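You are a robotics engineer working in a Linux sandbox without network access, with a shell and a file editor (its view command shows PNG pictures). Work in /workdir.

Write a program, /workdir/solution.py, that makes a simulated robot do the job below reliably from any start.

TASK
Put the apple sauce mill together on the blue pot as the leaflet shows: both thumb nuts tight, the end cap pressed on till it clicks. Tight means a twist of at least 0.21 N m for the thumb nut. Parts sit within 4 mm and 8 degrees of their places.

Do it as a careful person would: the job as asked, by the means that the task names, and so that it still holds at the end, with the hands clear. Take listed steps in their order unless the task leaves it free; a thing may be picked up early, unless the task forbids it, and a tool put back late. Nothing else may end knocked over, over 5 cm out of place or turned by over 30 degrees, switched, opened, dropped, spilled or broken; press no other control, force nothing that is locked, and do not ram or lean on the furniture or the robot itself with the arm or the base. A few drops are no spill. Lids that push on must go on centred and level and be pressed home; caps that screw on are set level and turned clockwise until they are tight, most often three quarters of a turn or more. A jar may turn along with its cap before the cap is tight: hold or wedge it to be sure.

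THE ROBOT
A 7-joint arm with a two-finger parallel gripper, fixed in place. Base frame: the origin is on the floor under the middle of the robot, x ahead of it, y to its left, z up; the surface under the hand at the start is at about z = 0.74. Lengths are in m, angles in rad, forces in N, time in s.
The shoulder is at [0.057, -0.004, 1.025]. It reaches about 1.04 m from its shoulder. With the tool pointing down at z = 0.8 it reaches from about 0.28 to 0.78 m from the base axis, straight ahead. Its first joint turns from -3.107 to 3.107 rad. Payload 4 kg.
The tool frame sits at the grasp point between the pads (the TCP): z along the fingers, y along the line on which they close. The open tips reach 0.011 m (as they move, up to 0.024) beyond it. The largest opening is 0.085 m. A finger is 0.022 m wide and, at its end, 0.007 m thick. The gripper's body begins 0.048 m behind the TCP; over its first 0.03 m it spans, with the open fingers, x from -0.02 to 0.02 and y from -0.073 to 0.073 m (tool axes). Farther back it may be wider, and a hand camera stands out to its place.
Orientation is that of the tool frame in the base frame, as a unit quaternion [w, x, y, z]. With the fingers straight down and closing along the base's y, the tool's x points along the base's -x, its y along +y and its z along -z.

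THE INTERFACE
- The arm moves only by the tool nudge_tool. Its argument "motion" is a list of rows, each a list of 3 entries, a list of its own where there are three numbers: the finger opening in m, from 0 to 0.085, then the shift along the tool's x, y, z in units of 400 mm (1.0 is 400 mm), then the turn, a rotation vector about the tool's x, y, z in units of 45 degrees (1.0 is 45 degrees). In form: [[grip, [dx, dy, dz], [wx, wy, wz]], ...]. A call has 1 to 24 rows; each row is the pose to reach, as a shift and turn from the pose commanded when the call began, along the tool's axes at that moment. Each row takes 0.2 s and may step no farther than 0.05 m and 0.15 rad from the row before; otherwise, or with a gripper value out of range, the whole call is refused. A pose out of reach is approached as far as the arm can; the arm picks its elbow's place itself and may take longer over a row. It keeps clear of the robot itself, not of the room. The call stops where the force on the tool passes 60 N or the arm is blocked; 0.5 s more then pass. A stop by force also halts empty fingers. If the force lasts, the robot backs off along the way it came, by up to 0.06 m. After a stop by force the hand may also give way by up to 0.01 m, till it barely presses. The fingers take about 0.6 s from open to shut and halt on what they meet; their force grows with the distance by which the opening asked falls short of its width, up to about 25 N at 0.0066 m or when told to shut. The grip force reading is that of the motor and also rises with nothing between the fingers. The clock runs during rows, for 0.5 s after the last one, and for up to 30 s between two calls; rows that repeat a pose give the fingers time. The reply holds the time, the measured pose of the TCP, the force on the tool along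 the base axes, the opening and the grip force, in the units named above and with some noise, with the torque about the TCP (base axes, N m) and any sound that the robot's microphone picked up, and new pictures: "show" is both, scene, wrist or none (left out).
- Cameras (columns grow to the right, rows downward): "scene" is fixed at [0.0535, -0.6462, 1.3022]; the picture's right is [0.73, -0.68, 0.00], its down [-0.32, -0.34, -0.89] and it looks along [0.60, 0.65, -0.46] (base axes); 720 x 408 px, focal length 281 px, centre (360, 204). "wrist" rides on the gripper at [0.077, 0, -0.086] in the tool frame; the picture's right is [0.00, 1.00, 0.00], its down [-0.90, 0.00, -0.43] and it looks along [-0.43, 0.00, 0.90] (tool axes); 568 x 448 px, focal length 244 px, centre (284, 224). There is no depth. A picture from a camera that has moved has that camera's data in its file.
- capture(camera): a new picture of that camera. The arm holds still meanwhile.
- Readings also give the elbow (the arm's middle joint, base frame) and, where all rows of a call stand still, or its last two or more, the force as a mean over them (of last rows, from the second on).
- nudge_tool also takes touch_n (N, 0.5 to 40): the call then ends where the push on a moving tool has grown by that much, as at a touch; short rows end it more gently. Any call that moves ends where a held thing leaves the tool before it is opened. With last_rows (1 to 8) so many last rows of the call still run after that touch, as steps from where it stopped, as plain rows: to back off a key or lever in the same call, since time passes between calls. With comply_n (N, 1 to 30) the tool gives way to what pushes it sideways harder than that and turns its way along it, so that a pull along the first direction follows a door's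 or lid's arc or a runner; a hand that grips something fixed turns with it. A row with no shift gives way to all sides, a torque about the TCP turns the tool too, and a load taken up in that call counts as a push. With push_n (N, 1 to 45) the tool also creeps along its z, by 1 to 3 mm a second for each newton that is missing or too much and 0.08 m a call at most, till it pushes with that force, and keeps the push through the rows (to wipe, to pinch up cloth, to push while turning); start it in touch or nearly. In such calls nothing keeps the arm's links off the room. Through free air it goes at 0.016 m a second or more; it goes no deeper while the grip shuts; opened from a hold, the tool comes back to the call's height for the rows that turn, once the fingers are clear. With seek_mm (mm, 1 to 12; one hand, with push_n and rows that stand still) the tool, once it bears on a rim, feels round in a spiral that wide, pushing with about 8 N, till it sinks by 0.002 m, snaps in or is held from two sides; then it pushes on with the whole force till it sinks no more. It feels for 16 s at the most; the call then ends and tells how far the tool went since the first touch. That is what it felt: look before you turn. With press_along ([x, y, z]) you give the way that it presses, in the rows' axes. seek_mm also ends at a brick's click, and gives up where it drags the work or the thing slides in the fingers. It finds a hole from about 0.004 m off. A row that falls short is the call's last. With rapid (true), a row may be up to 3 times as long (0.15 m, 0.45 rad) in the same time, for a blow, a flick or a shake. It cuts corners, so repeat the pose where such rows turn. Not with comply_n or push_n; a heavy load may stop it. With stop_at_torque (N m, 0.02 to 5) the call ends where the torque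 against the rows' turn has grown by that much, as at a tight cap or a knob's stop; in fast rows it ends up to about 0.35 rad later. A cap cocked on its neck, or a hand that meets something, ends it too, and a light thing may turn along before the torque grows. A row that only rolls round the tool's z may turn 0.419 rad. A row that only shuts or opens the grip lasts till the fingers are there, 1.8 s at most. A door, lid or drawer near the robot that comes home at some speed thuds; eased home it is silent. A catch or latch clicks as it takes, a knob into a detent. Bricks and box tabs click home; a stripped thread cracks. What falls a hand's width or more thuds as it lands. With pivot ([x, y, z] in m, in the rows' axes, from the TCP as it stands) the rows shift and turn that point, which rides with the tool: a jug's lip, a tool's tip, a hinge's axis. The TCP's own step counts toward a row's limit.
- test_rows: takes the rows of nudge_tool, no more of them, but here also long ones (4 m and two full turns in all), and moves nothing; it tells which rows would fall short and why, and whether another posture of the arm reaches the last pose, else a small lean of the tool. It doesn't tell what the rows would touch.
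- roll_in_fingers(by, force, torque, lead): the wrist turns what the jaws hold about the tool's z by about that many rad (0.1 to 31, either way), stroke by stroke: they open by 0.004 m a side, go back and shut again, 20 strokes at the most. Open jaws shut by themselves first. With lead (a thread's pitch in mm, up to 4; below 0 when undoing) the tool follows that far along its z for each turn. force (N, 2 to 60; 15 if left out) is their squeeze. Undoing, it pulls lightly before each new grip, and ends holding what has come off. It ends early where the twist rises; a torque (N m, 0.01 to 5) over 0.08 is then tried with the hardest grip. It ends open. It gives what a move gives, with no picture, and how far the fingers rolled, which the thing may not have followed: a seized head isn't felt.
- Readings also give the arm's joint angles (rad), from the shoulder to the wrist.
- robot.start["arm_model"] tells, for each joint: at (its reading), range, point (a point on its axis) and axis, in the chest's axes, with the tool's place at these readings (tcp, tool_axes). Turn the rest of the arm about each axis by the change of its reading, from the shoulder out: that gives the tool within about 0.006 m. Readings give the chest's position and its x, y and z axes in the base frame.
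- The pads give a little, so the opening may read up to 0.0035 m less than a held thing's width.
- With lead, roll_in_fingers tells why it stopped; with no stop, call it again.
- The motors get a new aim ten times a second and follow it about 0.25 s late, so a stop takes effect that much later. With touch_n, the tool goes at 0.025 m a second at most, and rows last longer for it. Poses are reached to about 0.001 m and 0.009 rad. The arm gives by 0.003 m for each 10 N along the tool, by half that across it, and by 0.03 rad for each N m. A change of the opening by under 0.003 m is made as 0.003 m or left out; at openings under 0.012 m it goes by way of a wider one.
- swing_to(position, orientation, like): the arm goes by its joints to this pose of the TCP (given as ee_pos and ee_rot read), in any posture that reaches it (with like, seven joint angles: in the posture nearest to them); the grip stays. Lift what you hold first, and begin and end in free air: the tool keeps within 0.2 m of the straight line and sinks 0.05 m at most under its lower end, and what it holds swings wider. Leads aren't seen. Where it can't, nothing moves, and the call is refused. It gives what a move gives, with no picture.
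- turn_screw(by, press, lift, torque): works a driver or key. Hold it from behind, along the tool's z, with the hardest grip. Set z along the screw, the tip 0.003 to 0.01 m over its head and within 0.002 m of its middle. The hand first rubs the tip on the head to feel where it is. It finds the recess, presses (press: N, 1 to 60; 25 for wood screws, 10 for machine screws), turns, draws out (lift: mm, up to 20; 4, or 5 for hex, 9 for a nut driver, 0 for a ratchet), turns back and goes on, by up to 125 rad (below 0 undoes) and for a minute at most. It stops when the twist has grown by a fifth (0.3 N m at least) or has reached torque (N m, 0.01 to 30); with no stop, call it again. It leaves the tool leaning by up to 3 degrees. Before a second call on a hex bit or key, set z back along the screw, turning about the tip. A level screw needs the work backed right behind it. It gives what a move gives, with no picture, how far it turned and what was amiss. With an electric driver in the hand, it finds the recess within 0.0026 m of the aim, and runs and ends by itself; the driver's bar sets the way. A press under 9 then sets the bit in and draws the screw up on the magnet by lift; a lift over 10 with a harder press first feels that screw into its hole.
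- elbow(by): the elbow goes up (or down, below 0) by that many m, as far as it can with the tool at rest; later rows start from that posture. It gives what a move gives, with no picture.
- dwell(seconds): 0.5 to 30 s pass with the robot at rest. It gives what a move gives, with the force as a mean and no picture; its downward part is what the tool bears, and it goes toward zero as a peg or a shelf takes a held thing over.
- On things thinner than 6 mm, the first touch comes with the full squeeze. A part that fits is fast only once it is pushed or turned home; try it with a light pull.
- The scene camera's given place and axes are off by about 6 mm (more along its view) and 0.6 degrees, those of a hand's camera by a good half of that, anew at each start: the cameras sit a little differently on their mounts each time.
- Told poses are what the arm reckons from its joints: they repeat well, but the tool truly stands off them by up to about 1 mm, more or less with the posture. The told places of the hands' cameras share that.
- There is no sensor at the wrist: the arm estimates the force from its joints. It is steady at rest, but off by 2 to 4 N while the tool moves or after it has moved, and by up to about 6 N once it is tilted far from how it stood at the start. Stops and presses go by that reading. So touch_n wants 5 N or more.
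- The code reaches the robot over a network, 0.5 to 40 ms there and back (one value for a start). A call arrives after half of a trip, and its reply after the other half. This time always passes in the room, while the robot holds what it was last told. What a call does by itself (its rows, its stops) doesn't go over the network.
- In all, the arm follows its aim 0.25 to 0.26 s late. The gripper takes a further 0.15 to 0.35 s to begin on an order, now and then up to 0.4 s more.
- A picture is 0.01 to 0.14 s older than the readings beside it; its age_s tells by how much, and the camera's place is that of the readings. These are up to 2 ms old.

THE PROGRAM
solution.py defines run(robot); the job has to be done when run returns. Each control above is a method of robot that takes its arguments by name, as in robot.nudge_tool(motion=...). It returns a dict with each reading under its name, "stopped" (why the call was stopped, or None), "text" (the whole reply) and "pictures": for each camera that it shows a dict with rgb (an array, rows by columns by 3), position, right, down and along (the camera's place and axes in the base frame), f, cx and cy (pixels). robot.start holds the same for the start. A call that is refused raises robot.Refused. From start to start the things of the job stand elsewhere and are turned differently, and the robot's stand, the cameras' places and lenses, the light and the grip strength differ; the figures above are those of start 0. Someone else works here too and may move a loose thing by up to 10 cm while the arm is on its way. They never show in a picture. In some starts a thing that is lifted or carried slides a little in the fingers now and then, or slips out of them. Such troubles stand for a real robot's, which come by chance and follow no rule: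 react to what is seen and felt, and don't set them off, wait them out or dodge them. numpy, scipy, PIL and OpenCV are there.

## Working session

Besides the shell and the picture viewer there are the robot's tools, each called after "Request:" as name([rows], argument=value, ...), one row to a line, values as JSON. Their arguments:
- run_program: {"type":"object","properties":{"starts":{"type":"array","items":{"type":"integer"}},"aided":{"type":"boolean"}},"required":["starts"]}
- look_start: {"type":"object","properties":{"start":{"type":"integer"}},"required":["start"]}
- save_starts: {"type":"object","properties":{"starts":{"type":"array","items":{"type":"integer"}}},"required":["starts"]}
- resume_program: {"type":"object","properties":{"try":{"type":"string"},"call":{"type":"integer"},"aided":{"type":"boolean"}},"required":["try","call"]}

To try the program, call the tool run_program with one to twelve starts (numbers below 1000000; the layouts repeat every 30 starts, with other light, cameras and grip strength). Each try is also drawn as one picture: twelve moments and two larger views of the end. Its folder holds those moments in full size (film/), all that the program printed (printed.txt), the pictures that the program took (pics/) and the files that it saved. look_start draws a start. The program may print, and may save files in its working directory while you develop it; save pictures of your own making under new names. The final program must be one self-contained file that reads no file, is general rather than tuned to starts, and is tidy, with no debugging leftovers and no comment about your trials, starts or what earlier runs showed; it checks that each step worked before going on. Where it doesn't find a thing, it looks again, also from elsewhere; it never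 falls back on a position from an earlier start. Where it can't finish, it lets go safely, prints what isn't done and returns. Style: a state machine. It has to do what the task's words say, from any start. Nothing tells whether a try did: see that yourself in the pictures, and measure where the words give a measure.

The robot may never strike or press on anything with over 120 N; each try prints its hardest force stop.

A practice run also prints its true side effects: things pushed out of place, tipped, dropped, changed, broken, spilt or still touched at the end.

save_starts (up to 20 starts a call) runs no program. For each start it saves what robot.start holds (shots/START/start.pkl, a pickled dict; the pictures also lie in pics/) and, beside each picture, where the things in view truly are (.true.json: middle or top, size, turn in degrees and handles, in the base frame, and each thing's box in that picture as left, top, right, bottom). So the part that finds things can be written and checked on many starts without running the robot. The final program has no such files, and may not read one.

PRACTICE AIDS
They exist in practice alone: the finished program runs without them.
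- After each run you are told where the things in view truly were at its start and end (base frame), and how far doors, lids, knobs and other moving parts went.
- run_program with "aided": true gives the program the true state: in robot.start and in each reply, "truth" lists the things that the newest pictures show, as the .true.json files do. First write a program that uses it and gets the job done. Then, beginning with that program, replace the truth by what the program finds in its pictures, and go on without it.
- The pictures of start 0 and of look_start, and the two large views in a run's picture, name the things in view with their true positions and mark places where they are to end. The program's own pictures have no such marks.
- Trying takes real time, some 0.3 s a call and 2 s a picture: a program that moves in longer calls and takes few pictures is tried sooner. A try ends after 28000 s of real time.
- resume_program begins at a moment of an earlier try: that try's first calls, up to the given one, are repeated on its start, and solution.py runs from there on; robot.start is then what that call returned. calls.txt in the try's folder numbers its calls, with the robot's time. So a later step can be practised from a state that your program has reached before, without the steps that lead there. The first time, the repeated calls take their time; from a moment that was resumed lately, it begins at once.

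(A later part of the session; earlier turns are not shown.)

```bash
cd /workdir && sed -n 520,1000p solution.py
```

```text
    """
    spread = np.asarray(spread, float)
    x = np.zeros(len(spread)) if start is None else start / spread
    share, normal_matrix = 0.0, np.eye(len(x))
    for reach in reaches:
        now = sights(x * spread)
        nudged = [sights((x + 0.01 * e) * spread) for e in np.eye(len(x))]
        rows = []
        for k, (view, shape, T, options) in enumerate(now):
            index, uv, normal, weight = view.edges(shape, T, **options)
            slopes = [((view.pixels(apply(s[k][2], s[k][1].point[index])) - uv) * normal).sum(1) / 0.01
                      for s in nudged]
            rows.append(np.column_stack([weight, *view.nearest_edges(uv, normal, reach), *slopes]))
        rows = np.concatenate(rows)
        weight, offset, clear, J = rows[:, 0], rows[:, 1], rows[:, 2], rows[:, 3:]
        step = np.zeros(len(x))
        for _ in range(5):
            w = weight * clear / (1 + ((offset - J @ step) / (0.6 * reach)) ** 2) ** 2 / (0.3 + 0.4 * reach) ** 2
            normal_matrix = J.T @ (J * w[:, None]) + np.eye(len(x))
            step = np.linalg.solve(normal_matrix, J.T @ (w * offset) - x)
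        x = x + step
        share = (weight * clear * np.exp(-0.5 * ((offset - J @ step) / 0.8) ** 2)).sum() / (weight.sum() + 3)
    return x * spread, float(share), np.sqrt(np.diag(np.linalg.inv(normal_matrix))) * spread


# ---------------------------------------------------------------- finding parts

WIDE = (6, 4, 3, 2, 1.5, 1, 0.7)
PADS = shift(z=0.016)


def ramp(value, none, full):
    return np.clip((value - none) / (full - none), 0, 1)


def paints_of(view):
    """For each paint, how well each pixel matches it; colours are taken relative to the table's."""
    image = np.log(cv2.GaussianBlur(view.rgb.astype(np.float32), (0, 0), 1) + 8)
    image -= np.median(image[view.free > 0], axis=0)
    red, blue, light = image[..., 0] - image[..., 1], image[..., 2] - image[..., 1], image.mean(axis=2)
    busy = cv2.dilate(view.tensor[..., 2] / np.float32(127), np.ones((5, 5), np.uint8))
    return {
        "red": ramp(red, 0.3, 0.55),
        "blue": ramp(blue - red, 0.25, 0.5),
        "green": ramp(-red - blue, 0.45, 0.8) * ramp(-red, 0.1, 0.3),
        "yellow": ramp(-blue, 0.35, 0.6) * ramp(red, 0, 0.08) * ramp(image[..., 1], -1.2, -0.9),
        "wood": ramp(-blue, 0.1, 0.2) * ramp(red, 0.06, 0.13) * ramp(red, 0.6, 0.4),
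        "black": ramp(-light, 0.45, 0.85) * ramp(np.abs(red), 0.35, 0.2),
        "steel": ramp(busy, 0.2, 0.5) * ramp(np.abs(red), 0.25, 0.12) * ramp(np.abs(blue - 0.05), 0.3, 0.2),
    }


def seen_from(view, poses):
    return (inv(view.camera) @ poses).astype(np.float32)


def paint_rating(views, kind, poses, count=None):
    """How well the part's spots show their paints at each pose (0 to 1)."""
    if len(poses) > 20000:
        return np.concatenate([paint_rating(views, kind, half, count) for half in np.array_split(poses, 2)])
    total, seen = np.zeros((2, len(poses)))
    for view in views:
        C = seen_from(view, poses)
        for paint, spot in list(zip(kind.paints, kind.spots.astype(np.float32)))[:count]:
            uv = view.pixels(C[:, :3, :3] @ spot + C[:, :3, 3])
            free = sample(view.open, uv, cv2.INTER_NEAREST)
            total += sample(view.paints[paint], uv, cv2.INTER_NEAREST) * free / 255
            seen += free
    return total / (seen + 0.2 * len(kind.paints[:count]))


def edge_rating(views, kind, poses, slack, every=1):
    """How well the pictures' edges run along the part's at each pose, give or take slack (m)."""
    if len(poses) > 1500:
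        return np.concatenate([edge_rating(views, kind, half, slack, every) for half in np.array_split(poses, 2)])
    total, seen = np.zeros((2, len(poses)))
    for view in views:
        C = seen_from(view, poses)
        middle = C[:, :3, :3] @ kind.middle.astype(np.float32) + C[:, :3, 3]
        off = np.abs(view.pixels(middle) - view.centre) - kind.size * view.f / np.maximum(middle[:, 2:], 0.05)
        near = np.flatnonzero((off < view.centre).all(axis=1))
        if not len(near):
            continue
        C, middle = C[near], middle[near]
        back = C[:, :3, :3].transpose(0, 2, 1)
        sketch = kind.sketches[np.argmax(-(back @ middle[..., None])[..., 0] @ SIDES.T, axis=1), :, ::every]
        points, tangents = sketch[:, 0] @ back + C[:, None, :3, 3], sketch[:, 1] @ back
        du, dv = (tangents[..., i] * points[..., 2] - points[..., i] * tangents[..., 2] for i in (0, 1))
        uv = view.pixels(points)
        field = view.edge_directions(uv, slack * view.f / np.median(middle[:, 2]))
        free = sample(view.open, uv, cv2.INTER_NEAREST)
        along = (field[..., 0] * (dv * dv - du * du) - field[..., 1] * 2 * du * dv) / (du * du + dv * dv + 1e-12)
        total[near] += (along * free).mean(axis=1)
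        seen[near] += free.mean(axis=1)
    return total / (seen + 0.7)


def rating(views, kind, poses, slack):
    """Paints and edges together; of many poses only the promising ones are rated in full."""
    paint = ramp(paint_rating(views, kind, poses), 0.1, 0.7)
    good = np.flatnonzero(paint > min(0.8, 0.5 * paint.max(initial=0)))
    if len(good) > 8000:
        good = good[np.argsort(-edge_rating(views, kind, poses[good], slack, 4))[:8000]]
    out = np.zeros(len(poses))
    out[good] = edge_rating(views, kind, poses[good], slack) * paint[good]
    return out


def best_few(kind, poses, scores, count, apart):
    """The best poses, no two of them closer than apart."""
    order = np.argsort(-scores)[:3000]
    order = order[scores[order] > 0]
    marks = kind.spots[[0, -1] if kind.period else [0]]
    where = (poses[order, None, :3, :3] @ marks[..., None])[..., 0] + poses[order, None, :3, 3]
    chosen, left = [], np.arange(len(order))
    while len(left) and len(chosen) < count:
        chosen.append(order[left[0]])
        left = left[np.linalg.norm(where[left] - where[left[0]], axis=2).max(axis=1) > apart]
    return poses[chosen]


def freedom(kind, T):
    """Which of the three shifts and three turns are open to a part that lies like this."""
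    return np.array([1, 1, 0, 0, 0, kind.period > 0 or abs(T[2, 2]) < 0.99] if kind.at_rest(T) else [1] * 6, float)


def jittered(kind, poses, step, count, random):
    x = random.normal(size=(len(poses), count, 6)) * np.array([freedom(kind, T) for T in poses])[:, None]
    x[:, 0] = 0
    out = np.repeat(poses, count, axis=0)
    x = x.reshape(-1, 6) * step
    middle = out[:, :3, :3] @ kind.middle + out[:, :3, 3]
    out[:, :3, :3] = Rotation.from_rotvec(x[:, 3:] / kind.size).as_matrix() @ out[:, :3, :3]
    out[:, :3, 3] = middle + x[:, :3] - out[:, :3, :3] @ kind.middle
    return out


def square(middle, half):
    return [(c - half, c + half) for c in middle[:2]]


def first_guesses(views, kind, rest, area, step):
    """Poses all over an area at which the part, lying like rest, shows its paint at its first spot."""
    x, y = np.meshgrid(*(np.arange(low, high, step) for low, high in area))
    cells = np.c_[x.ravel(), y.ravel(), np.zeros(x.size)]
    rest = moved(rest, -apply(rest, kind.spots[0]) * [1, 1, 0])
    poses = np.tile(rest, (len(cells), 1, 1))
    poses[:, :3, 3] += cells
    cells = cells[paint_rating(views, kind, poses, 1) > 0.4]
    arm = np.linalg.norm(apply(rest, kind.shape.point)[:, :2], axis=1).max()
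    turns = pieces(2 * np.pi * arm / (2 * step)) if kind.period or abs(rest[2, 2]) < 0.99 else 1
    poses = np.tile([rot_z(2 * np.pi * k / turns) @ rest for k in range(turns)], (len(cells), 1, 1))
    poses[:, :3, 3] += np.repeat(cells, turns, axis=0)
    return best_few(kind, poses, rating(views, kind, poses, step / 2), 25, 1.5 * step)


def fitted(views, kind, T, spread=0.002, free=None, reaches=(3, 2, 1.5, 1, 0.7), **options):
    """The pose near T that lays the part on the pictures' edges, and the share of its edges that are met."""
    free = freedom(kind, T) if free is None else np.array(free, float)
    spreads = free * spread / np.repeat([1, kind.size], 3)
    open_ = np.flatnonzero(free)

    def placed(x):
        full = np.zeros(6)
        full[open_] = x
        return moved(T @ pose(kind.middle), full[:3], full[3:]) @ pose(-kind.middle)

    def sights(x):
        P = placed(x)
        return [(view, kind.shape, inv(view.camera) @ P, options) for view in views]

    x, share, _ = adjust(sights, spreads[open_], reaches)
    return placed(x), share


def search(views, kind, area, rests=None, **options):
    """The likeliest pose of a part in an area ((x from, to), (y from, to)), and how sure it is; or None and 0."""
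    random = np.random.default_rng(0)
    step = float(np.clip(kind.size / 8, 0.004, 0.012))
    poses = np.concatenate([first_guesses(views, kind, rest, area, step) for rest in rests or kind.rests[:1]])
    for scale, keep in ((0.5, 30), (0.4, 16), (0.3, 8), (0.2, 3)):
        if len(poses):
            poses = jittered(kind, poses, scale * step, 100, random)
            poses = best_few(kind, poses, rating(views, kind, poses, scale * step * 0.7), keep, step)
    if kind.name == "hopper":
        poses = [turned_by_ears(views, fitted(views, kind, T)[0]) for T in poses]
    return max((confirmed(views, kind, T, **options) for T in poses), key=certainty, default=(None, 0.0))


def search_any_way(views, kind, area, far=np.inf, known=()):
    """Like search, for a part that may have fallen over, or, nearer than far, lean on something or lie on top of it."""
    def merit(found):
        T, sure = found
        return 0.0 if T is None else sure - 0.07 * (not kind.at_rest(T)) - 0.02 * (lean_of(T) > 0.1)

    found = [search(views, kind, area, [rest]) for rest in kind.rests]
    found.append(search(views, kind, (np.minimum(area[0], far), area[1]), [lifted(rest, 0.011) for rest in kind.rests]))
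    return max([*found, *known], key=merit)


def search_on(views, kind, middle, heights, cover):
    """What search finds at each height, for a part that lies any way in or on something whose triangles are cover."""
    area = square(middle, 0.11 + np.linalg.norm(kind.spots[0, :2]))
    askew = product((0.3, 0.6), (0, 1.05, 2.1)) if kind.name == "hopper" else ()
    rests = kind.rests + [kind.resting((rot_z(side) @ rot_y(lean))[:3, 2]) for lean, side in askew]
    return [search(views, kind, area, [lifted(rest, height) for rest in rests], cover=cover) for height in heights]


def certainty(found):
    return found[1]


def turned_by_ears(views, T, span=90):
    """The hopper's pose turned about its axis till its ears, faint beside the rim, lie on the pictures' edges."""
    ears = KINDS["ears"]
    poses = np.array([T @ rot_z(a) for a in np.radians(np.arange(-span, span, 0.5))])
    poses = best_few(ears, poses, edge_rating(views, ears, poses, 0.0012), 10, 0.005)
    return max((fitted(views, ears, P, free=(0, 0, 0, 0, 0, 1)) for P in poses), key=certainty, default=(T, 0))[0]


def confirmed(views, kind, T, **options):
    """The pose of a part that lies about T, and how sure it is that the part is there (0 to 1).

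    A gleam can hide the paint, so edges that fit well count for something by themselves.
    """
    T, share = fitted(views, kind, T, **options)
    paint = max(ramp(paint_rating(views, kind, T[None])[0], 0.1, 0.7), 0.6 * ramp(share, 0.3, 0.6))
    return T, float(np.sqrt(share * paint * max(edge_rating(views, kind, T[None], 0.001)[0], 0)))


def calibrated(views, things):
    """The correction of the camera's place on the hand under which all pictures agree on (shape, pose) things."""
    def sights(x):
        mount = pose(x[:3], x[3:6])
        poses = [moved(T, (*p[:2], 0), p[2] * UP) for (_, T), p in zip(things, x[6:].reshape(-1, 3))]
        return [(view, shape, inv(view.told @ mount) @ T, {}) for view in views for (shape, _), T in zip(things, poses)]

    spread = [0.004] * 3 + [0.008] * 3 + [0.004, 0.004, 0.03] * len(things)
    x, share, _ = adjust(sights, spread, (8, 5, 3, 2, 1.5, 1, 0.7))
    return pose(x[:3], x[3:6]), share


def standing(views, shape, T, **options):
    """The pose near T of a thing that stands on the table, and the share of its edges that are met.

    One picture tells little of its turn, so it counts as turned only where that fits clearly better.
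    """
    def fit(spread, reaches):
        def sights(x):
            return [(view, shape, inv(view.camera) @ moved(T, x[:3], x[3] * UP), options) for view in views]

        x, share, _ = adjust(sights, spread, reaches)
        return moved(T, (*x[:2], 0), x[3] * UP), share

    steady, free = fit((0.0008, 0.0008, 0.001, 1e-5), WIDE[2:]), fit((0.004, 0.004, 0.001, 0.04), (9,) + WIDE)
    return free if free[1] > steady[1] + (0.05 if len(views) == 1 else 0) else steady


def seated(views, base, B, kind, T):
    """The pose near T of a part on a base shape that stands at B, and the share of the part's edges that are met."""
    over_part, over_base = ({"cover": apply(P, shape.triangles)} for shape, P in ((base, B), (kind.shape, T)))

    def placed(x):
        return moved(T, (*x[3:5], 0), x[5] * UP)

    def sights(x):
        return [(view, shape, inv(view.camera) @ moved(P, x[:3]), options) for view in views
                for shape, P, options in ((base, B, over_base), (kind.shape, placed(x), over_part))]

    x = adjust(sights, (0.0008, 0.0008, 0.001, 0.0015, 0.0015, 0.0015 / kind.size if kind.period else 1e-5), WIDE)[0]
    return placed(x), fitted(views, kind, moved(placed(x), x[:3]), 0.0002, (1, 1, 0, 0, 0, 0), (0.7,), **over_part)[1]


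def slid_poses(kind, taken, down, count=12000):
    """Poses in the tool's frame to which a part may have slid, swung or spun between the pads."""
    random = np.random.default_rng(0)
    swing = np.outer(random.normal(size=count) * random.choice([0.02, 0.06, 0.2], count), (0, 1, 0))
    spin = np.outer(random.uniform(-np.pi / 2, np.pi / 2, count) * (kind.name == "rotor"), UP)
    slid, spun = np.tile(np.eye(4), (2, count, 1, 1))
    slid[:, :3, :3], spun[:, :3, :3] = (Rotation.from_rotvec(turn).as_matrix() for turn in (swing, spin))
    slide = np.outer(random.uniform(-0.003, 0.035, count), down) + random.normal(0, 0.002, (count, 3))
    slid[:, :3, 3] = slide * (1, 0, 1)
    return PADS @ slid @ inv(PADS) @ taken @ spun


def held_pose(view, kind, taken):
    """A held part's pose in the tool's frame, given how it was taken, and the share of its edges that are met."""
    tool = view.tool
    eye = inv(view.camera) @ tool

    def fit(guess, spread, reaches=WIDE):
        def placed(x):
            return PADS @ pose(x[:3], x[3:6]) @ inv(PADS) @ guess @ rot_z(x[6])

        x, share, _ = adjust(lambda x: [(view, kind.shape, eye @ placed(x), {})], spread, reaches)
        return placed(x), share

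    def oddness(T):
        """Parts slide downward far more readily than any other way, and seldom swing."""
        slide = (T @ inv(taken) @ PADS - PADS)[:3, 3]
        aside = slide - min(slide @ tool[2, :3], 0) * tool[2, :3]
        return 15 * np.linalg.norm(aside) + 0.35 * np.linalg.norm(T[:3, 2] - taken[:3, 2])

    found = [fit(taken, (0.0007, 0.0006, 0.003, 0.012, 0.03, 0.012, 0.01)),
             fit(taken, (0.002, 0.002, 0.003, 0.03, 0.05, 0.05, 0.03), (12, 8) + WIDE)]
    if found[0][1] < 0.55:
        poses = slid_poses(kind, taken, -tool[2, :3])
        guesses = best_few(kind, poses, edge_rating([view], kind, tool @ poses, 0.0015), 6, 0.003)
        found += [fit(guess, (0.001, 0.0006, 0.003, 0.012, 0.05, 0.012, 0.05)) for guess in guesses]
    best = max(found, key=lambda f: f[1] - oddness(f[0]) + 0.05 * (f is found[0]))
    if kind.name == "hopper":
        turned = fit(inv(tool) @ turned_by_ears([view], tool @ best[0], 15), (0.001,) * 3 + (0.012,) * 4, WIDE[2:])
        best = max(best, turned, key=certainty)
    return best


def clutter_in(views, area):
    """Points of the wooden and black things that stand about: places that show so in every picture."""
    x, y, z = np.meshgrid(*(np.arange(low, high, 0.008) for low, high in area),
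                          TABLE + np.arange(0.012, 0.14, 0.01), indexing="ij")
    points = np.stack([x, y, z], axis=-1).astype(np.float32)
    shown, seen = np.zeros((2,) + x.shape)
    for view in views:
        uv = view.project(points)
        free = sample(view.open, uv, cv2.INTER_NEAREST)
        foreign = (view.paints["wood"] > 150) | (view.paints["black"] > 225)
        shown += free * sample(cv2.dilate(foreign.astype(np.uint8), np.ones((3, 3), np.uint8)), uv, cv2.INTER_NEAREST)
        seen += free
    solid = (seen >= 2) & (shown >= seen)
    solid[..., 1:] = np.logical_and.accumulate(solid[..., 1:], axis=2)
    return points[solid].astype(float)


# ---------------------------------------------------------------- the arm

SHOULDER = np.array([0.06, 0.0, 1.0247])
UPPER, FORE, WRIST = 0.4208, 0.3143, 0.3095
LOWEST = np.array([-3.0, -2.1, -3.0, 0.33, -2.95, -1.98, -2.95])
HIGHEST = np.array([3.0, 2.1, 3.0, 2.48, 2.95, 1.98, 2.95])
FLIP = np.diag([-1.0, -1.0, 1.0, 1.0])
DOWN = np.diag([1.0, -1.0, -1.0, 1.0])


def tool_at(at, heading, tilt=0.0):
    """The tool pointing down with the camera toward heading; tilt swings the fingers that way too."""
    return pose(at) @ rot_z(heading) @ rot_y(-tilt) @ DOWN


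def bearing(at):
    return float(np.arctan2(at[1] - SHOULDER[1], at[0] - SHOULDER[0]))


def radius(at):
    return float(np.hypot(at[0] - SHOULDER[0], at[1] - SHOULDER[1]))


def joints_for(T, like=None):
    """Joint angles for a pose with the elbow straight up: those nearest to like, else the least strained, or None."""
    w = T[:3, 3] - WRIST * T[:3, 2] - SHOULDER
    bend = (w @ w - UPPER ** 2 - FORE ** 2) / (2 * UPPER * FORE)
    q1, q4 = np.arctan2(w[1], w[0]), np.arccos(np.clip(bend, -1, 1))
    q2 = np.arctan2(np.hypot(w[0], w[1]), w[2]) - np.arctan2(FORE * np.sin(q4), UPPER + FORE * np.cos(q4))
    M = (rot_z(q1) @ rot_y(q2 + q4)).T @ T @ FLIP
    options = [np.array([q1, q2, 0, q4, -np.arctan2(s * M[1, 2], s * M[0, 2]), s * np.arccos(np.clip(M[2, 2], -1, 1)),
                         -np.arctan2(s * M[2, 1], -s * M[2, 0])]) for s in (1, -1)]
    if like is not None:
        return min((like + wrap(q - like) for q in options), key=lambda q: np.abs(q - like).sum())
    return min((q for q in options if np.all(q >= LOWEST) and np.all(q <= HIGHEST)), key=strain, default=None)


def within_reach(T):
    q = joints_for(T, np.zeros(7))
    return LOWEST[3] <= q[3] <= HIGHEST[3] and abs(q[5]) <= HIGHEST[5]


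def strain(q):
    return 0.2 * q[4] ** 2 + 0.1 * q[6] ** 2


def tool_for(q):
    return (pose(SHOULDER) @ rot_z(q[0]) @ rot_y(q[1]) @ shift(z=UPPER) @ rot_z(-q[2]) @ rot_y(q[3]) @ shift(z=FORE)
            @ rot_z(-q[4]) @ rot_y(q[5]) @ shift(z=WRIST) @ rot_z(-q[6]) @ FLIP)


def between(A, B, step, turn):
    """Poses along the straight way from A to B, B included."""
    w = turn_between(A, B)
    n = pieces(max(distance(A, B) / step, np.linalg.norm(w) / turn))
    return [moved(A, (B - A)[:3, 3] * t, A[:3, :3] @ w * t) for t in np.arange(1, n + 1) / n]


def nearly_straight(a, b):
    """Whether the tool neither bulges far nor dips on the way between two sets of joint angles."""
    way = np.array([tool_for(q)[:3, 3] for q in np.linspace(a, b, 11)])
    bulge = np.linalg.norm(way - np.linspace(way[0], way[-1], 11), axis=1).max()
    return bulge < 0.12 and way[:, 2].min() > min(way[0, 2], way[-1, 2]) - 0.03


class Hand:
    """The robot's controls in terms of poses in the base frame."""

    def __init__(self, robot):
        self.robot = robot
        self.mount = np.eye(4)
        self.bias = np.zeros(3)
        self.grip = 0.085
        self.snaps = 0
        self.take(robot.start)

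    def take(self, reply):
        w, x, y, z = reply["ee_rot"]
        self.reading = pose(reply["ee_pos"], Rotation.from_quat([x, y, z, w]).as_rotvec())
        self.width = reply["grip_width"]
        self.joints = np.array(reply["joint angles"], float)
        self.stopped, self.text = reply.get("stopped"), reply.get("text", "")
        sounds = " ".join(line for line in self.text.split("\n") if line.startswith("heard"))
        self.snaps += "snap" in sounds or "click" in sounds

    @property
    def tool(self):
        return moved(self.reading, self.bias)

    def look(self):
        """A picture of the hand's camera, whose told place also refines the tool's."""
        view = View(self.robot.capture(camera="wrist")["pictures"]["wrist"], self.width, self.mount)
        self.bias = view.tool[:3, 3] - self.reading[:3, 3]
        return view

    def rows(self, poses, **options):
        """One call through the poses; False where it was stopped."""
        here = self.tool
        motion = [[float(self.grip), (apply(inv(here), T[:3, 3]) / 0.4).tolist(),
                   (turn_between(here, T) / (np.pi / 4)).tolist()] for T in poses]
        self.take(self.robot.nudge_tool(motion=motion, **options))
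        return not self.stopped

    def line(self, goal, step=0.04, turn=0.13, rest=1, **options):
        """Goes straight to a pose; False where it was stopped."""
        for _ in range((len(between(self.tool, goal, step, turn)) - 3) // 18):
            if not self.rows(between(self.tool, goal, step, turn)[:18], **options):
                return False
        return self.rows((between(self.tool, goal, step, turn) + [goal] * rest)[:24], **options)

    def set_grip(self, opening, rest=2):
        self.grip = opening
        self.rows([self.tool] * rest)

    def roll(self, by, torque):
        """Turns what lies between the fingers clockwise; gives how far, and whether the twist rose to torque."""
        reply = self.robot.roll_in_fingers(by=by, force=15, torque=torque, lead=PITCH / MM)
        self.take(reply)
        self.grip = min(self.width, 0.085)
        return reply["fingers rolled"], "rose to the torque" in self.text

    def swing(self, goal, joints):
        """Goes to a pose by the straight way between the joint angles, in stages; False where it does not get there."""
        for _ in range(30):
            T, q = goal, joints
            while not (nearly_straight(self.joints, q) and self.swung(T, q)):
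                if np.abs(q - self.joints).max() < 0.25:
                    self.line(T, 0.03, 0.1, rest=0)
                    break
                q = (self.joints + q) / 2
                T = tool_for(q)
            if self.stopped or T is goal:
                return not self.stopped
        return False

    def swung(self, goal, joints):
        """One call by the joints; False where it is refused."""
        x, y, z, w = Rotation.from_matrix(goal[:3, :3]).as_quat().tolist()
        try:
            reply = self.robot.swing_to(position=goal[:3, 3].tolist(), orientation=[w, x, y, z], like=joints.tolist())
        except self.robot.Refused:
            return False
        self.take(reply)
        return True


# ---------------------------------------------------------------- ways to hold the parts
```

```bash
cd /workdir && sed -n 1000,1500p solution.py
```

```text
Handle = namedtuple("Handle", "point floor top width round cost", defaults=(True, 0.0))
Hold = namedtuple("Hold", "tool width opening pitch cost")
Move = namedtuple("Move", "name hold goal purpose cost")

ALL_ROUND = np.radians(np.arange(0, 360, 15))
PITCHES = np.radians([0, 8, -8, 16, -16, 24, -24, 32, -32, 45, -45, 60, -60])
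SLANTS = np.radians(np.arange(-172.5, 181, 7.5))
HANDLES = {
    "disc": [Handle((0, 0, 13), 5, 20, 20)],
    "rotor": [Handle((0, 0, 57), 45, 73, 10), Handle((0, 0, 45), 33, 73, 10, cost=0.5)],
    "sleeve": [Handle((0, 0, 17), 10, 30, 20.8)],
    "bar": [Handle((x, 0, 6), 2, 10, 24, False, abs(x) / 20) for x in (0, 50, -50, 85, -85)],
    "nut": [Handle((0, 0, 11), 3.5, 17, 26.6)],
    "crank": [Handle((0, 0, 7), 2, 12, 22, False), Handle((64, 0, 28), 16, 37, 23.7, cost=3.0)],
    "cap": [Handle((0, 0, 8), 2, 15, 18.6)],
}


def pinch(handle, heading, pitch, depth, cost, along=0):
    """A hold with the finger tips depth (mm) beyond a point that lies along (mm) above the handle's."""
    width = MM * handle.width
    tool = tool_at(MM * (handle.point + along * UP), heading, pitch) @ shift(z=MM * depth - tip_of(width))
    return Hold(tool, width, width + 0.016, pitch, handle.cost + cost)


def upright_pinches(handle):
    """Holds on an upright part, as deep as the handle's floor allows."""
    out = []
    for pitch in PITCHES:
        room = handle.point[2] - handle.floor - 11 * abs(np.sin(pitch))
        depth = max(room / np.cos(pitch), 2.5)
        out += [pinch(handle, heading, pitch, depth, 1.5 * pitch ** 2, depth * np.cos(pitch) - room)
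                for heading in ALL_ROUND[::1 if handle.round else 12]]
    return out


def purchase(handle, hold):
    """How much (mm) of the line that the pads press on lies well inside them."""
    x, y, z = handle.point
    heights = np.arange(2 * z - handle.top, handle.top, 0.5)
    line = apply(inv(hold.tool), MM * np.c_[np.tile((x, y), (len(heights), 1)), heights])
    inside = np.minimum(tip_of(hold.width) - line[:, 2], 0.0135 - np.abs(line[:, 0]))
    return 0.5 * ramp(inside, 0.001, 0.005).sum()


def deepest(kind, handle, axes, along, up):
    """How deep (mm) fingers with these axes can pinch a part that lies with that side up."""
    side, across, fingers = np.abs(up @ axes)
    height = (handle.point + along * UP) @ up - (kind.shape.point @ up).min() / MM
    return (height - 11 * side - (handle.width / 2 + 7) * across) / fingers - fingers


def turning_pinches(kind, handle, up):
    """Holds on a part that lies with that side up; some leave room to set it down a quarter turn round."""
    out = []
    headings = ALL_ROUND[::1 if up[2] > -0.9 else 2] + np.arctan2(up[1], up[0]) if handle.round else (0, np.pi)
    for heading, pitch in product(headings, SLANTS):
        axes = tool_at((0, 0, 0), heading, pitch)[:3, :3]
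        side, across, fingers = up @ axes
        if abs(across) > 0.55 or fingers > -0.4:
            continue
        turned = unit(np.cross(axes[:, 1], up))
        turned *= -np.sign(turned @ axes[:, 2])
        for along in (-3, 0, 3, 6):
            depths = {min(8, deepest(kind, handle, axes, along, up))}
            if abs(side) > 0.4:
                depths.add(min(*depths, deepest(kind, handle, axes, along, turned)))
            out += [pinch(handle, heading, pitch, depth, 1 + fingers + 2 * abs(across), along) for depth in depths]
    rated = [(hold, purchase(handle, hold)) for hold in out]
    return [hold._replace(cost=hold.cost + 3 * ramp(length, 10, 1)) for hold, length in rated if length > 1]


def wall_holds(radius, height, slope, width, pitches):
    """Holds on the rim of a round wall (mm) that leans outward by slope."""
    return [Hold(rot_z(a) @ shift(MM * radius, 0, MM * height) @ rot_y(slope) @ tool_at((0, 0, 0), side, pitch)
                 @ shift(z=0.008), MM * width, 0.03, 0.0, 6 * pitch ** 2)
            for a in ALL_ROUND for side in (np.pi / 2, -np.pi / 2) for pitch in pitches]


def clear_of_part(name, holds):
    tree = cKDTree(KINDS[name].cloud)
    out = []
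    for hold in holds:
        balls = hand_balls(hold.opening)
        if (tree.query(apply(hold.tool, balls[:, :3]))[0] - balls[:, 3]).min() > 0:
            out.append(hold)
    return out


UPRIGHT_HOLDS = {name: clear_of_part(name, holds) for name, holds in {
    "pot": wall_holds(75.3, 78, 0, 4.7, (0, 0.25, -0.25, 0.5, -0.5)),
    "hopper": wall_holds(85.75, 66, 0.518, 2.5, (0, 0.25, -0.25)),
    **{name: [hold for handle in handles for hold in upright_pinches(handle)] for name, handles in HANDLES.items()},
}.items()}


def above_table(A, hold):
    """Whether the tool at A comes from above and its shut finger tips stay off the table."""
    return A[2, 2] < -0.4 and apply(A, finger_ends(hold.width))[:, 2].min() > TABLE


def holds_for(name, T):
    if lean_of(T) < 1 or name not in HANDLES:
        return [hold for hold in UPRIGHT_HOLDS[name] if above_table(T @ hold.tool, hold)]
    holds = [hold for handle in HANDLES[name] for hold in turning_pinches(KINDS[name], handle, T[2, :3])]
    return clear_of_part(name, [hold for hold in holds if above_table(T @ hold.tool, hold)])


# ---------------------------------------------------------------- planning

HEADROOM = 0.125
ROOMY = 0.018


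def way_in(T):
    """How far back along the fingers the approach to a grasp begins."""
    return float(np.clip((TABLE + HEADROOM + 0.024 - T[2, 3]) / max(-T[2, 2], 0.1), 0.06, 0.2))


def way_out(T, A):
    """The way in which the tool at A takes a part from T: straight up off the mill, else back along the fingers."""
    return UP if T[2, 3] > TABLE + 0.03 else -A[:3, 2]


def effort(*poses):
    """How awkward the worst of these poses is for the arm; infinite if one is out of reach."""
    worst = 0.0
    for T in poses:
        q = joints_for(T)
        if q is None:
            return np.inf
        worst = max(worst, strain(q) + 3 * max(0.65 - q[3], 0) + 0.8 * np.exp(-(q[5] / 0.3) ** 2))
    return worst


def load_balls(name, T):
    points = apply(T, thinned(KINDS[name].cloud, 0.012))
    return np.c_[points, np.full(len(points), 0.005)]


def sagging_balls(name, held, down):
    """Balls for a held part that may have slid along down (tool's frame) and swung part of the way to hanging."""
    lever = apply(inv(PADS) @ held, KINDS[name].middle)
    swing = unit(np.cross(lever, down)) * min(np.arccos(np.clip(unit(lever) @ down, -1, 1)), 0.8)
    return np.vstack([load_balls(name, PADS @ pose(0.02 * down, t * swing) @ inv(PADS) @ held) for t in (0.5, 1)])


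class Room:
    """What the hand has to keep clear of: the table and parts, and, less exactly known, clutter and a fence.

    tried: the tool's poses at earlier grasps, which are better not repeated.
    """

    def __init__(self, clouds, clutter, fence, tried):
        self.parts, self.clutter = (cKDTree(np.vstack([[(0, 0, -9.0)], *c])) for c in (clouds, [clutter]))
        self.fence, self.tried = fence, tried

    def gaps(self, poses, balls):
        """At each pose, the least gap to what is known exactly, and to the rest."""
        poses = np.asarray(poses)
        at = balls[:, :3] @ poses[:, :3, :3].transpose(0, 2, 1) + poses[:, None, :3, 3]
        height = at[..., 2] - TABLE
        hard = np.minimum(self.parts.query(at, distance_upper_bound=0.07)[0], height)
        soft = np.minimum(self.clutter.query(at, distance_upper_bound=0.07)[0],
                          np.minimum(self.fence[0] + 0.5 * height - at[..., 0], self.fence[1] - at[..., 1]))
        return (hard - balls[:, 3]).min(axis=1), (soft - balls[:, 3]).min(axis=1)

    def crowding(self, poses, balls):
        hard, soft = (gap.min() for gap in self.gaps(poses, balls))
        return np.inf if hard < 0.0008 else 0.3 * ramp(hard, 0.012, 0) + 200 * max(0.006 - soft, 0)

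    def hidden(self, tool, points):
        """The share of these points that the parts hide from the hand's camera."""
        eye = (tool @ CAMERA)[:3, 3]
        sight = points + np.linspace(0.08, 1, 50)[:, None, None] * (eye - points)
        return np.mean(self.parts.query(sight, distance_upper_bound=0.003)[0].min(axis=0) < 1)

    def pick_cost(self, name, T, hold):
        """The cost of going in to a part at T and drawing it out again."""
        A = T @ hold.tool
        out = way_out(T, A)
        cost = hold.cost + effort(A, drawn_back(A, way_in(A)), moved(A, 0.04 * out))
        if np.isfinite(cost):
            cost += 3 * sum(distance(A, B) < 0.02 and np.linalg.norm(turn_between(A, B)) < 0.4 for B in self.tried)
            way = [drawn_back(A, s) for s in (0, 0.008, 0.02, 0.035, 0.055, 0.08, way_in(A))]
            cost += self.crowding(way + [moved(A, s * out) for s in (0.015, 0.04)], hand_balls(hold.opening))
        if np.isfinite(cost) and name != "pot":
            swept = apply(T, KINDS[name].cloud[::3]) + np.arange(0.008, 0.07, 0.006)[:, None, None] * out
            if self.parts.query(swept, distance_upper_bound=0.003)[0].min() < 0.0025:
                cost += 5 if out is UP else np.inf
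            cost += 2 * sum(self.hidden(drawn_back(A, s), apply(T, KINDS[name].spots)) for s in (0.045, way_in(A)))
        return cost

    def place_cost(self, hold, goal, entry):
        """The cost of lowering a held part from entry above goal, letting go and drawing back."""
        A = goal @ hold.tool
        if not above_table(A, hold):
            return np.inf
        way = [A, lifted(A, entry + 0.012), drawn_back(A, 0.06)]
        cost = effort(*way)
        if np.isfinite(cost):
            way += [lifted(A, 0.015), lifted(A, 0.04), drawn_back(A, 0.02), drawn_back(A, 0.04)]
            cost += self.crowding(way, hand_balls(hold.opening))
        return cost

    def righting_cost(self, kind, T):
        """How hard it would be to take a part that lies at T slantwise from its top end, so as to right it."""
        at = apply(T, kind.middle) * [1, 1, 0] + (TABLE + 0.03) * UP
        side = np.arctan2(T[1, 2], T[0, 2]) if T[2, 2] > -0.99 else bearing(at) + np.pi / 2
        options = [tool_at(at, side + turn, tilt) for turn, tilt in ((0, -0.85), (np.pi, 0.85))]
        balls = hand_balls(0.045)
        return min(effort(A, drawn_back(A, 0.15)) + self.crowding([A, drawn_back(A, 0.06)], balls) for A in options)

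    def best_move(self, name, T, purpose, goals, entry=0.02, there=None):
        """The cheapest way to bring a part from T to one of goals(hold), which gives (pose, extra cost); or None."""
        kind = kind_of(name)
        picks = sorted(((self.pick_cost(kind, T, hold), hold) for hold in holds_for(kind, T)), key=lambda pick: pick[0])
        best, least = None, np.inf
        for cost, hold in picks:
            for goal, extra in goals(hold) if cost + 0.2 < least else ():
                if cost + extra + 0.2 < least:
                    total = cost + extra + (there or self).place_cost(hold, goal, entry)
                    if total < least:
                        total += 0.15 * np.abs(joints_for(T @ hold.tool) - joints_for(goal @ hold.tool))[4:].sum()
                    if total < least:
                        best, least = Move(name, hold, goal, purpose, total), total
        return best

    def swings(self, a, b, balls):
        """The postures by which to swing from a to b and the least gap on the way; the wrist may turn over aside."""
        best, widest = [b], -np.inf
        for postures in [[b]] + [[np.r_[side, a[1:]], np.r_[side, b[1:]], b] for side in (0.0, -0.3)]:
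            way = np.concatenate([np.linspace(p, q, 40 // len(postures)) for p, q in zip([a] + postures, postures)])
            hard, soft = self.gaps([tool_for(q) for q in way], balls)
            gap = min(hard.min(), soft.min() - min(soft[0], soft[-1], 0) + 0.012)
            if gap > widest + 0.003:
                best, widest = postures, gap
            if gap > ROOMY or np.abs(a - b)[4:].max() < 1:
                break
        return best, widest

    def route(self, start, joints, goal, balls):
        """Two poses, over start and over goal, between which the arm can swing freely; None if there are none."""
        best, widest = None, 0.002
        for z in np.arange(min(start[2, 3], goal[2, 3]), 1.12, 0.02):
            ends = raised(start, z), raised(goal, z)
            if ends[0] is None or ends[1] is None:
                continue
            slanting = [way for way in zip((start, goal), ends) if level_distance(*way) > 0.001]
            if any(self.gaps(between(*way, 0.01, 1), balls)[0].min() < -0.002 for way in slanting):
                continue
            a = joints + joints_for(ends[0], joints) - joints_for(start, joints)
            gap = self.swings(a, posture_over(goal, ends[1], joints), balls)[1]
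            if gap > ROOMY:
                return ends
            if gap > widest + 0.002:
                best, widest = ends, gap
        return best

    def stations_round(self, point, size):
        """Poses from which the camera has a clear, slanting look at a point, from as many sides as can be had."""
        options = []
        for heading in bearing(point) + ALL_ROUND[::2]:
            for tilt, cost in ((-0.35, 0), (-0.15, 0.5), (0.8, 0.8), (0.3, 1.2)):
                T = drawn_back(tool_at(point, heading, tilt), 0.09 + size)
                eye = (T @ CAMERA)[:3, 3]
                sight = point + np.linspace(size + 0.005, 0.15, 30)[:, None] * unit(eye - point)
                if min(self.gaps([T], hand_balls(0.085))) > 0.012 and self.parts.query(sight)[0].min() > 0.004:
                    options.append((cost + effort(T), T, np.arctan2(*(eye - point)[1::-1])))
        chosen = []
        for cost, T, side in sorted(options, key=lambda option: option[0]):
            if cost < 3 and all(abs(wrap(side - other)) > 1.2 for _, other in chosen):
                chosen.append((T, side))
        return sorted((T for T, _ in chosen), key=lambda T: joints_for(T)[6])


def posture_over(goal, above, joints):
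    """The joint angles at a pose above goal from which the arm comes down to its best posture there."""
    posture = joints_for(goal)
    return joints_for(above, joints if posture is None else posture)


def raised(T, z):
    """T lifted to a height, and drawn toward the shoulder as far as the arm's reach demands."""
    if z <= T[2, 3]:
        return T
    T = lifted(T, z - T[2, 3])
    inward = unit((SHOULDER - T[:3, 3]) * [1, 1, 0])
    return next(filter(within_reach, (moved(T, inward * s) for s in np.arange(0, 0.12, 0.005))), None)


def kind_of(name):
    return name.split()[-1]


# ---------------------------------------------------------------- the mill and the table

STEPS = ("hopper", "disc", "rotor", "sleeve", "bar", "first nut", "second nut", "crank", "cap")
SEATS = {"hopper": (59, 23), "disc": (62, 10), "rotor": (67, 15), "sleeve": (94, 68), "bar": (125, 37),
         "nut": (141, 6), "crank": (139, 23), "cap": (152, 10)}
NUT_GRIP = 0.028
UPRIGHT_REACH = 0.683


class World:
    """Where things are believed to be, and the choice of what to move next."""

    def __init__(self, start):
        self.poses = {}
        self.fitted = []
        self.parked = set()
        self.tried = []
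        self.clutter = np.zeros((0, 3))
        self.fence = (1.2, max(start[1, 3] + 0.1, 0.27))
        self.front = 0.4

    def pending(self):
        return [name for name in STEPS if name not in self.fitted]

    def cloud(self, name, T=None):
        return apply(self.poses[name] if T is None else T, KINDS[kind_of(name)].cloud)

    def room(self, without=(), more=()):
        clouds = [self.cloud(name) for name in self.poses if name not in without]
        return Room(clouds + list(more), self.clutter, self.fence, self.tried)

    def mark_out(self):
        """The parts stand on the table and clear of the walls, which bounds where the hand may go."""
        middles = np.array([T[:3, 3] for T in self.poses.values()])
        far = max(self.cloud(name)[:, 0].max() for name in self.poses)
        self.fence = (far + 0.03, max(middles[:, 1].max() + 0.115, self.fence[1]))
        self.front = middles[:, 0].min()

    def mill(self, without=None):
        """The pot with all that has been fitted, as one shape in the pot's frame."""
        to_pot = inv(self.poses["pot"])
        return sum((SHAPES[kind_of(name)].placed(to_pot @ self.poses[name]) for name in self.fitted if name != without),
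                   SHAPES["pot"])

    def move_mill(self, T):
        change = T @ inv(self.poses["pot"])
        self.poses.update({name: change @ self.poses[name] for name in self.fitted}, pot=T)

    def seat(self, name, pot=None):
        """Where a part belongs; those on the shaft follow what centres it, as that was seen to sit."""
        pot = self.poses["pot"] if pot is None else pot
        x = {"first nut": STUD, "second nut": -STUD}.get(name, 0)
        T = pot @ shift(MM * x, 0, MM * SEATS[kind_of(name)][0])
        guide, weight = {"rotor": ("disc", 1), "sleeve": ("rotor", 1), "bar": ("rotor", 0.4), "crank": ("bar", 1),
                         "cap": ("bar", 1)}.get(name, (None, 0))
        if guide in self.fitted:
            T = moved(T, weight * (self.poses[guide] - pot)[:3, 3] * [1, 1, 0])
        return T

    def sits_right(self, name):
        """Whether a part lies as it would in its seat."""
        T, seat = self.poses[name], self.seat(name)
        turn = wrap(yaw_of(T) - yaw_of(seat), np.pi) if KINDS[kind_of(name)].period else 0
        return np.all(np.abs((T - seat)[:3, 3]) < (0.002, 0.002, 0.004)) and lean_of(T) < 0.07 and abs(turn) < 0.1

    def finished_mill(self, pot, before=None):
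        steps = STEPS[:STEPS.index(before)] if before else STEPS
        return [self.cloud("pot", pot)] + [self.cloud(name, self.seat(name, pot)) for name in steps]

    def fitting(self, name, room):
        """The move that takes a part straight to its seat."""
        seat = self.seat(name)

        def goals(hold):
            if KINDS[kind_of(name)].period:
                return [(seat @ rot_z(a), 0) for a in (0, np.pi)]
            ahead = bearing(seat[:3, 3]) - yaw_of(seat @ hold.tool)
            return [(seat @ rot_z(ahead + a), 0) for a in (0, 0.5, -0.5, 1.0, -1.0, 1.57, -1.57, 2.2, -2.2)]

        return room.best_move(name, self.poses[name], "fit", goals, MM * SEATS[kind_of(name)][1])

    def free_spots(self, name, room):
        """Places within easy reach where a part has room, the roomiest first, each with a cost."""
        x, y = np.meshgrid(np.arange(self.front, 0.72, 0.02), np.arange(-0.6, self.fence[1] - 0.12, 0.02))
        spots = np.array([p for p in np.c_[x.ravel(), y.ravel(), np.full(x.size, TABLE)] if 0.33 < radius(p) < 0.64])
        gap = np.min([tree.query(lifted_spots)[0] for tree in (room.parts, room.clutter)
                      for lifted_spots in (spots + z * UP for z in (0.01, 0.07, 0.13))], axis=0)
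        gap -= np.linalg.norm(KINDS[kind_of(name)].cloud[:, :2], axis=1).max()
        cost = 3 * ramp(gap, 0.07, 0) + 2 * np.linalg.norm(spots - self.poses["pot"][:3, 3], axis=1)
        out = []
        for i in np.argsort(cost):
            if gap[i] > 0.012 and len(out) < 5 and all(np.linalg.norm(spots[i] - p) > 0.06 for p, _ in out):
                out.append((spots[i], cost[i]))
        return out

    def parking(self, name, room, keep_free=()):
        """The move that stands a part on a free spot: upright, else so that it will be easy to right."""
        T, kind = self.poses[name], KINDS[kind_of(name)]
        there = self.room([name], [*self.finished_mill(self.poses["pot"]), *keep_free])
        spots = self.free_spots(name, there)
        righting = {}

        def still_to_do(goal, spot):
            key = (*spot, *np.round(3 * goal[:3, 2]))
            if key not in righting:
                righting[key] = min(there.righting_cost(kind, goal), 6)
            return righting[key]

        def goals(hold):
            stands = [(np.eye(4), 0)]
            if lean_of(T) > 2.3:
                halfway = np.pi / 2 if kind.period == 0 else 1.0
                stands.append((pose(turn=-hold.tool[:3, 1] * np.sign(hold.pitch) * halfway), 3))
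            if lean_of(T) > 1:
                stands.append((T, 14 if name in self.parked else 8))
            for P, extra in stands:
                P = moved(P, -apply(P, kind.middle) * [1, 1, 0] - apply(P, kind.cloud)[:, 2].min() * UP)
                A = lifted(P @ hold.tool, TABLE)
                if above_table(A, hold) and apply(A, CAMERA[:3, 3])[2] > TABLE + 0.03:
                    for spot, cost in spots:
                        for a in ALL_ROUND[::2]:
                            goal = pose(spot) @ rot_z(bearing(spot) + a - yaw_of(A)) @ P
                            yield goal, cost + extra + (still_to_do(goal, spot) if lean_of(goal) > 1.1 else 0)

        return room.best_move(name, T, "park", goals, there=there)

    def doubt(self, name, T):
        """How much less likely a part is to lie at T because other things are known to stand on the table there."""
        points = self.cloud(name, T)
        low = points[points[:, 2] < TABLE + 0.01]
        return 0.2 * np.sum(self.room(self.poses).clutter.query(low)[0] < 0.01) / (len(low) + 1)

    def in_the_way(self, points, margin, but=()):
        """The loose parts that come within margin of these points."""
        tree = cKDTree(points)
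        return [name for name in self.poses if name not in (*but, "pot", *self.fitted)
                and tree.query(self.cloud(name), distance_upper_bound=margin)[0].min() < margin]

    def pot_in_reach(self, pot, slack=0.0):
        return max(radius(apply(pot, (MM * x, 0, 0))) for x in (STUD, -STUD)) < UPRIGHT_REACH + slack

    def dragging(self, away_from=None):
        """The pull that brings both studs under the upright hand, and the mill well away from a pose if one is given.

        Where a part lies in the way, the move that parks it instead.
        """
        def far_enough(P):
            away = away_from is None or level_distance(P, away_from) > level_distance(pot, away_from) + 0.05
            return away and self.pot_in_reach(P, -0.005) and radius(P[:3, 3]) > 0.45

        pot, gripped = self.poses["pot"], "hopper" if self.fitted else "pot"
        room, alone = self.room([gripped]), self.room(list(self.poses))
        outline = thinned(np.vstack([self.cloud(name) for name in {"pot", gripped}]), 0.008)
        options, beside = [], cKDTree(outline)
        for hold in UPRIGHT_HOLDS[gripped]:
            hold = hold._replace(tool=inv(pot) @ self.poses[gripped] @ hold.tool)
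            way = unit((pot @ hold.tool - pot)[:3, 3] * [1, 1, 0])
            length = next((s for s in np.arange(0.01, 0.2, 0.005) if far_enough(moved(pot, s * way))), None)
            if length is None:
                continue
            goal = moved(pot, length * way)
            swept = np.vstack([outline + s * way for s in np.linspace(0, length + 0.005, 12)[1:]])
            blockers = self.in_the_way(swept[beside.query(swept)[0] > 0.012], 0.01)
            cost = room.pick_cost("pot", pot, hold) + alone.place_cost(hold, goal, 0) + 25 * length + 2 * len(blockers)
            cost += 0.05 * np.sum(room.clutter.query(swept, distance_upper_bound=0.006)[0] < 1)
            options.append((Move("pot", hold, goal, "drag", cost), blockers, swept))
        for move, blockers, swept in sorted(options, key=lambda option: option[0].cost)[:10]:
            if np.isfinite(move.cost):
                move = self.parking(blockers[0], self.room(blockers[:1]), [swept]) if blockers else move
                if move:
                    return move
        return None

    def uncovering(self, name, margin):
        """The move that takes away another part which lies over this one or within margin of it."""
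        above = np.vstack([self.cloud(name)[::2] + z * UP for z in np.arange(0.006, 0.1, 0.006)])
        others = self.in_the_way(above, margin, [name])
        return next(filter(None, (self.parking(other, self.room([other]), [above]) for other in others)), None)

    def out_of_reach(self):
        return not self.pot_in_reach(self.poses["pot"], 0.008 if self.fitted else 0.004)

    def making_room(self, name):
        """A move that frees a part which the hand cannot get at: of another part, or of the mill."""
        beside_mill = level_distance(self.poses[name], self.poses["pot"]) < 0.3
        return self.uncovering(name, 0.04) or (self.dragging(self.poses[name]) if beside_mill else None)

    def next_move(self):
        """What to move next, or None if no way is found."""
        if self.out_of_reach():
            return self.dragging()
        name, pot = self.pending()[0], self.poses["pot"]
        for later in STEPS[1:] if not self.fitted else ():
            if later in self.poses and later not in self.parked and lean_of(self.poses[later]) < 1:
                if not self.fitting(later, self.room(STEPS, self.finished_mill(pot, later))):
                    move = self.parking(later, self.room([later]))
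                    if move:
                        return move
        move = self.uncovering(name, 0.004) if lean_of(self.poses[name]) < 0.1 else None
        if move:
            return move
        direct = self.fitting(name, self.room([name])) if lean_of(self.poses[name]) < 1 else None
        if direct and (direct.cost < 3 or name in self.parked or name == "hopper"):
            return direct
        return self.parking(name, self.room([name])) or direct or self.making_room(name)
```

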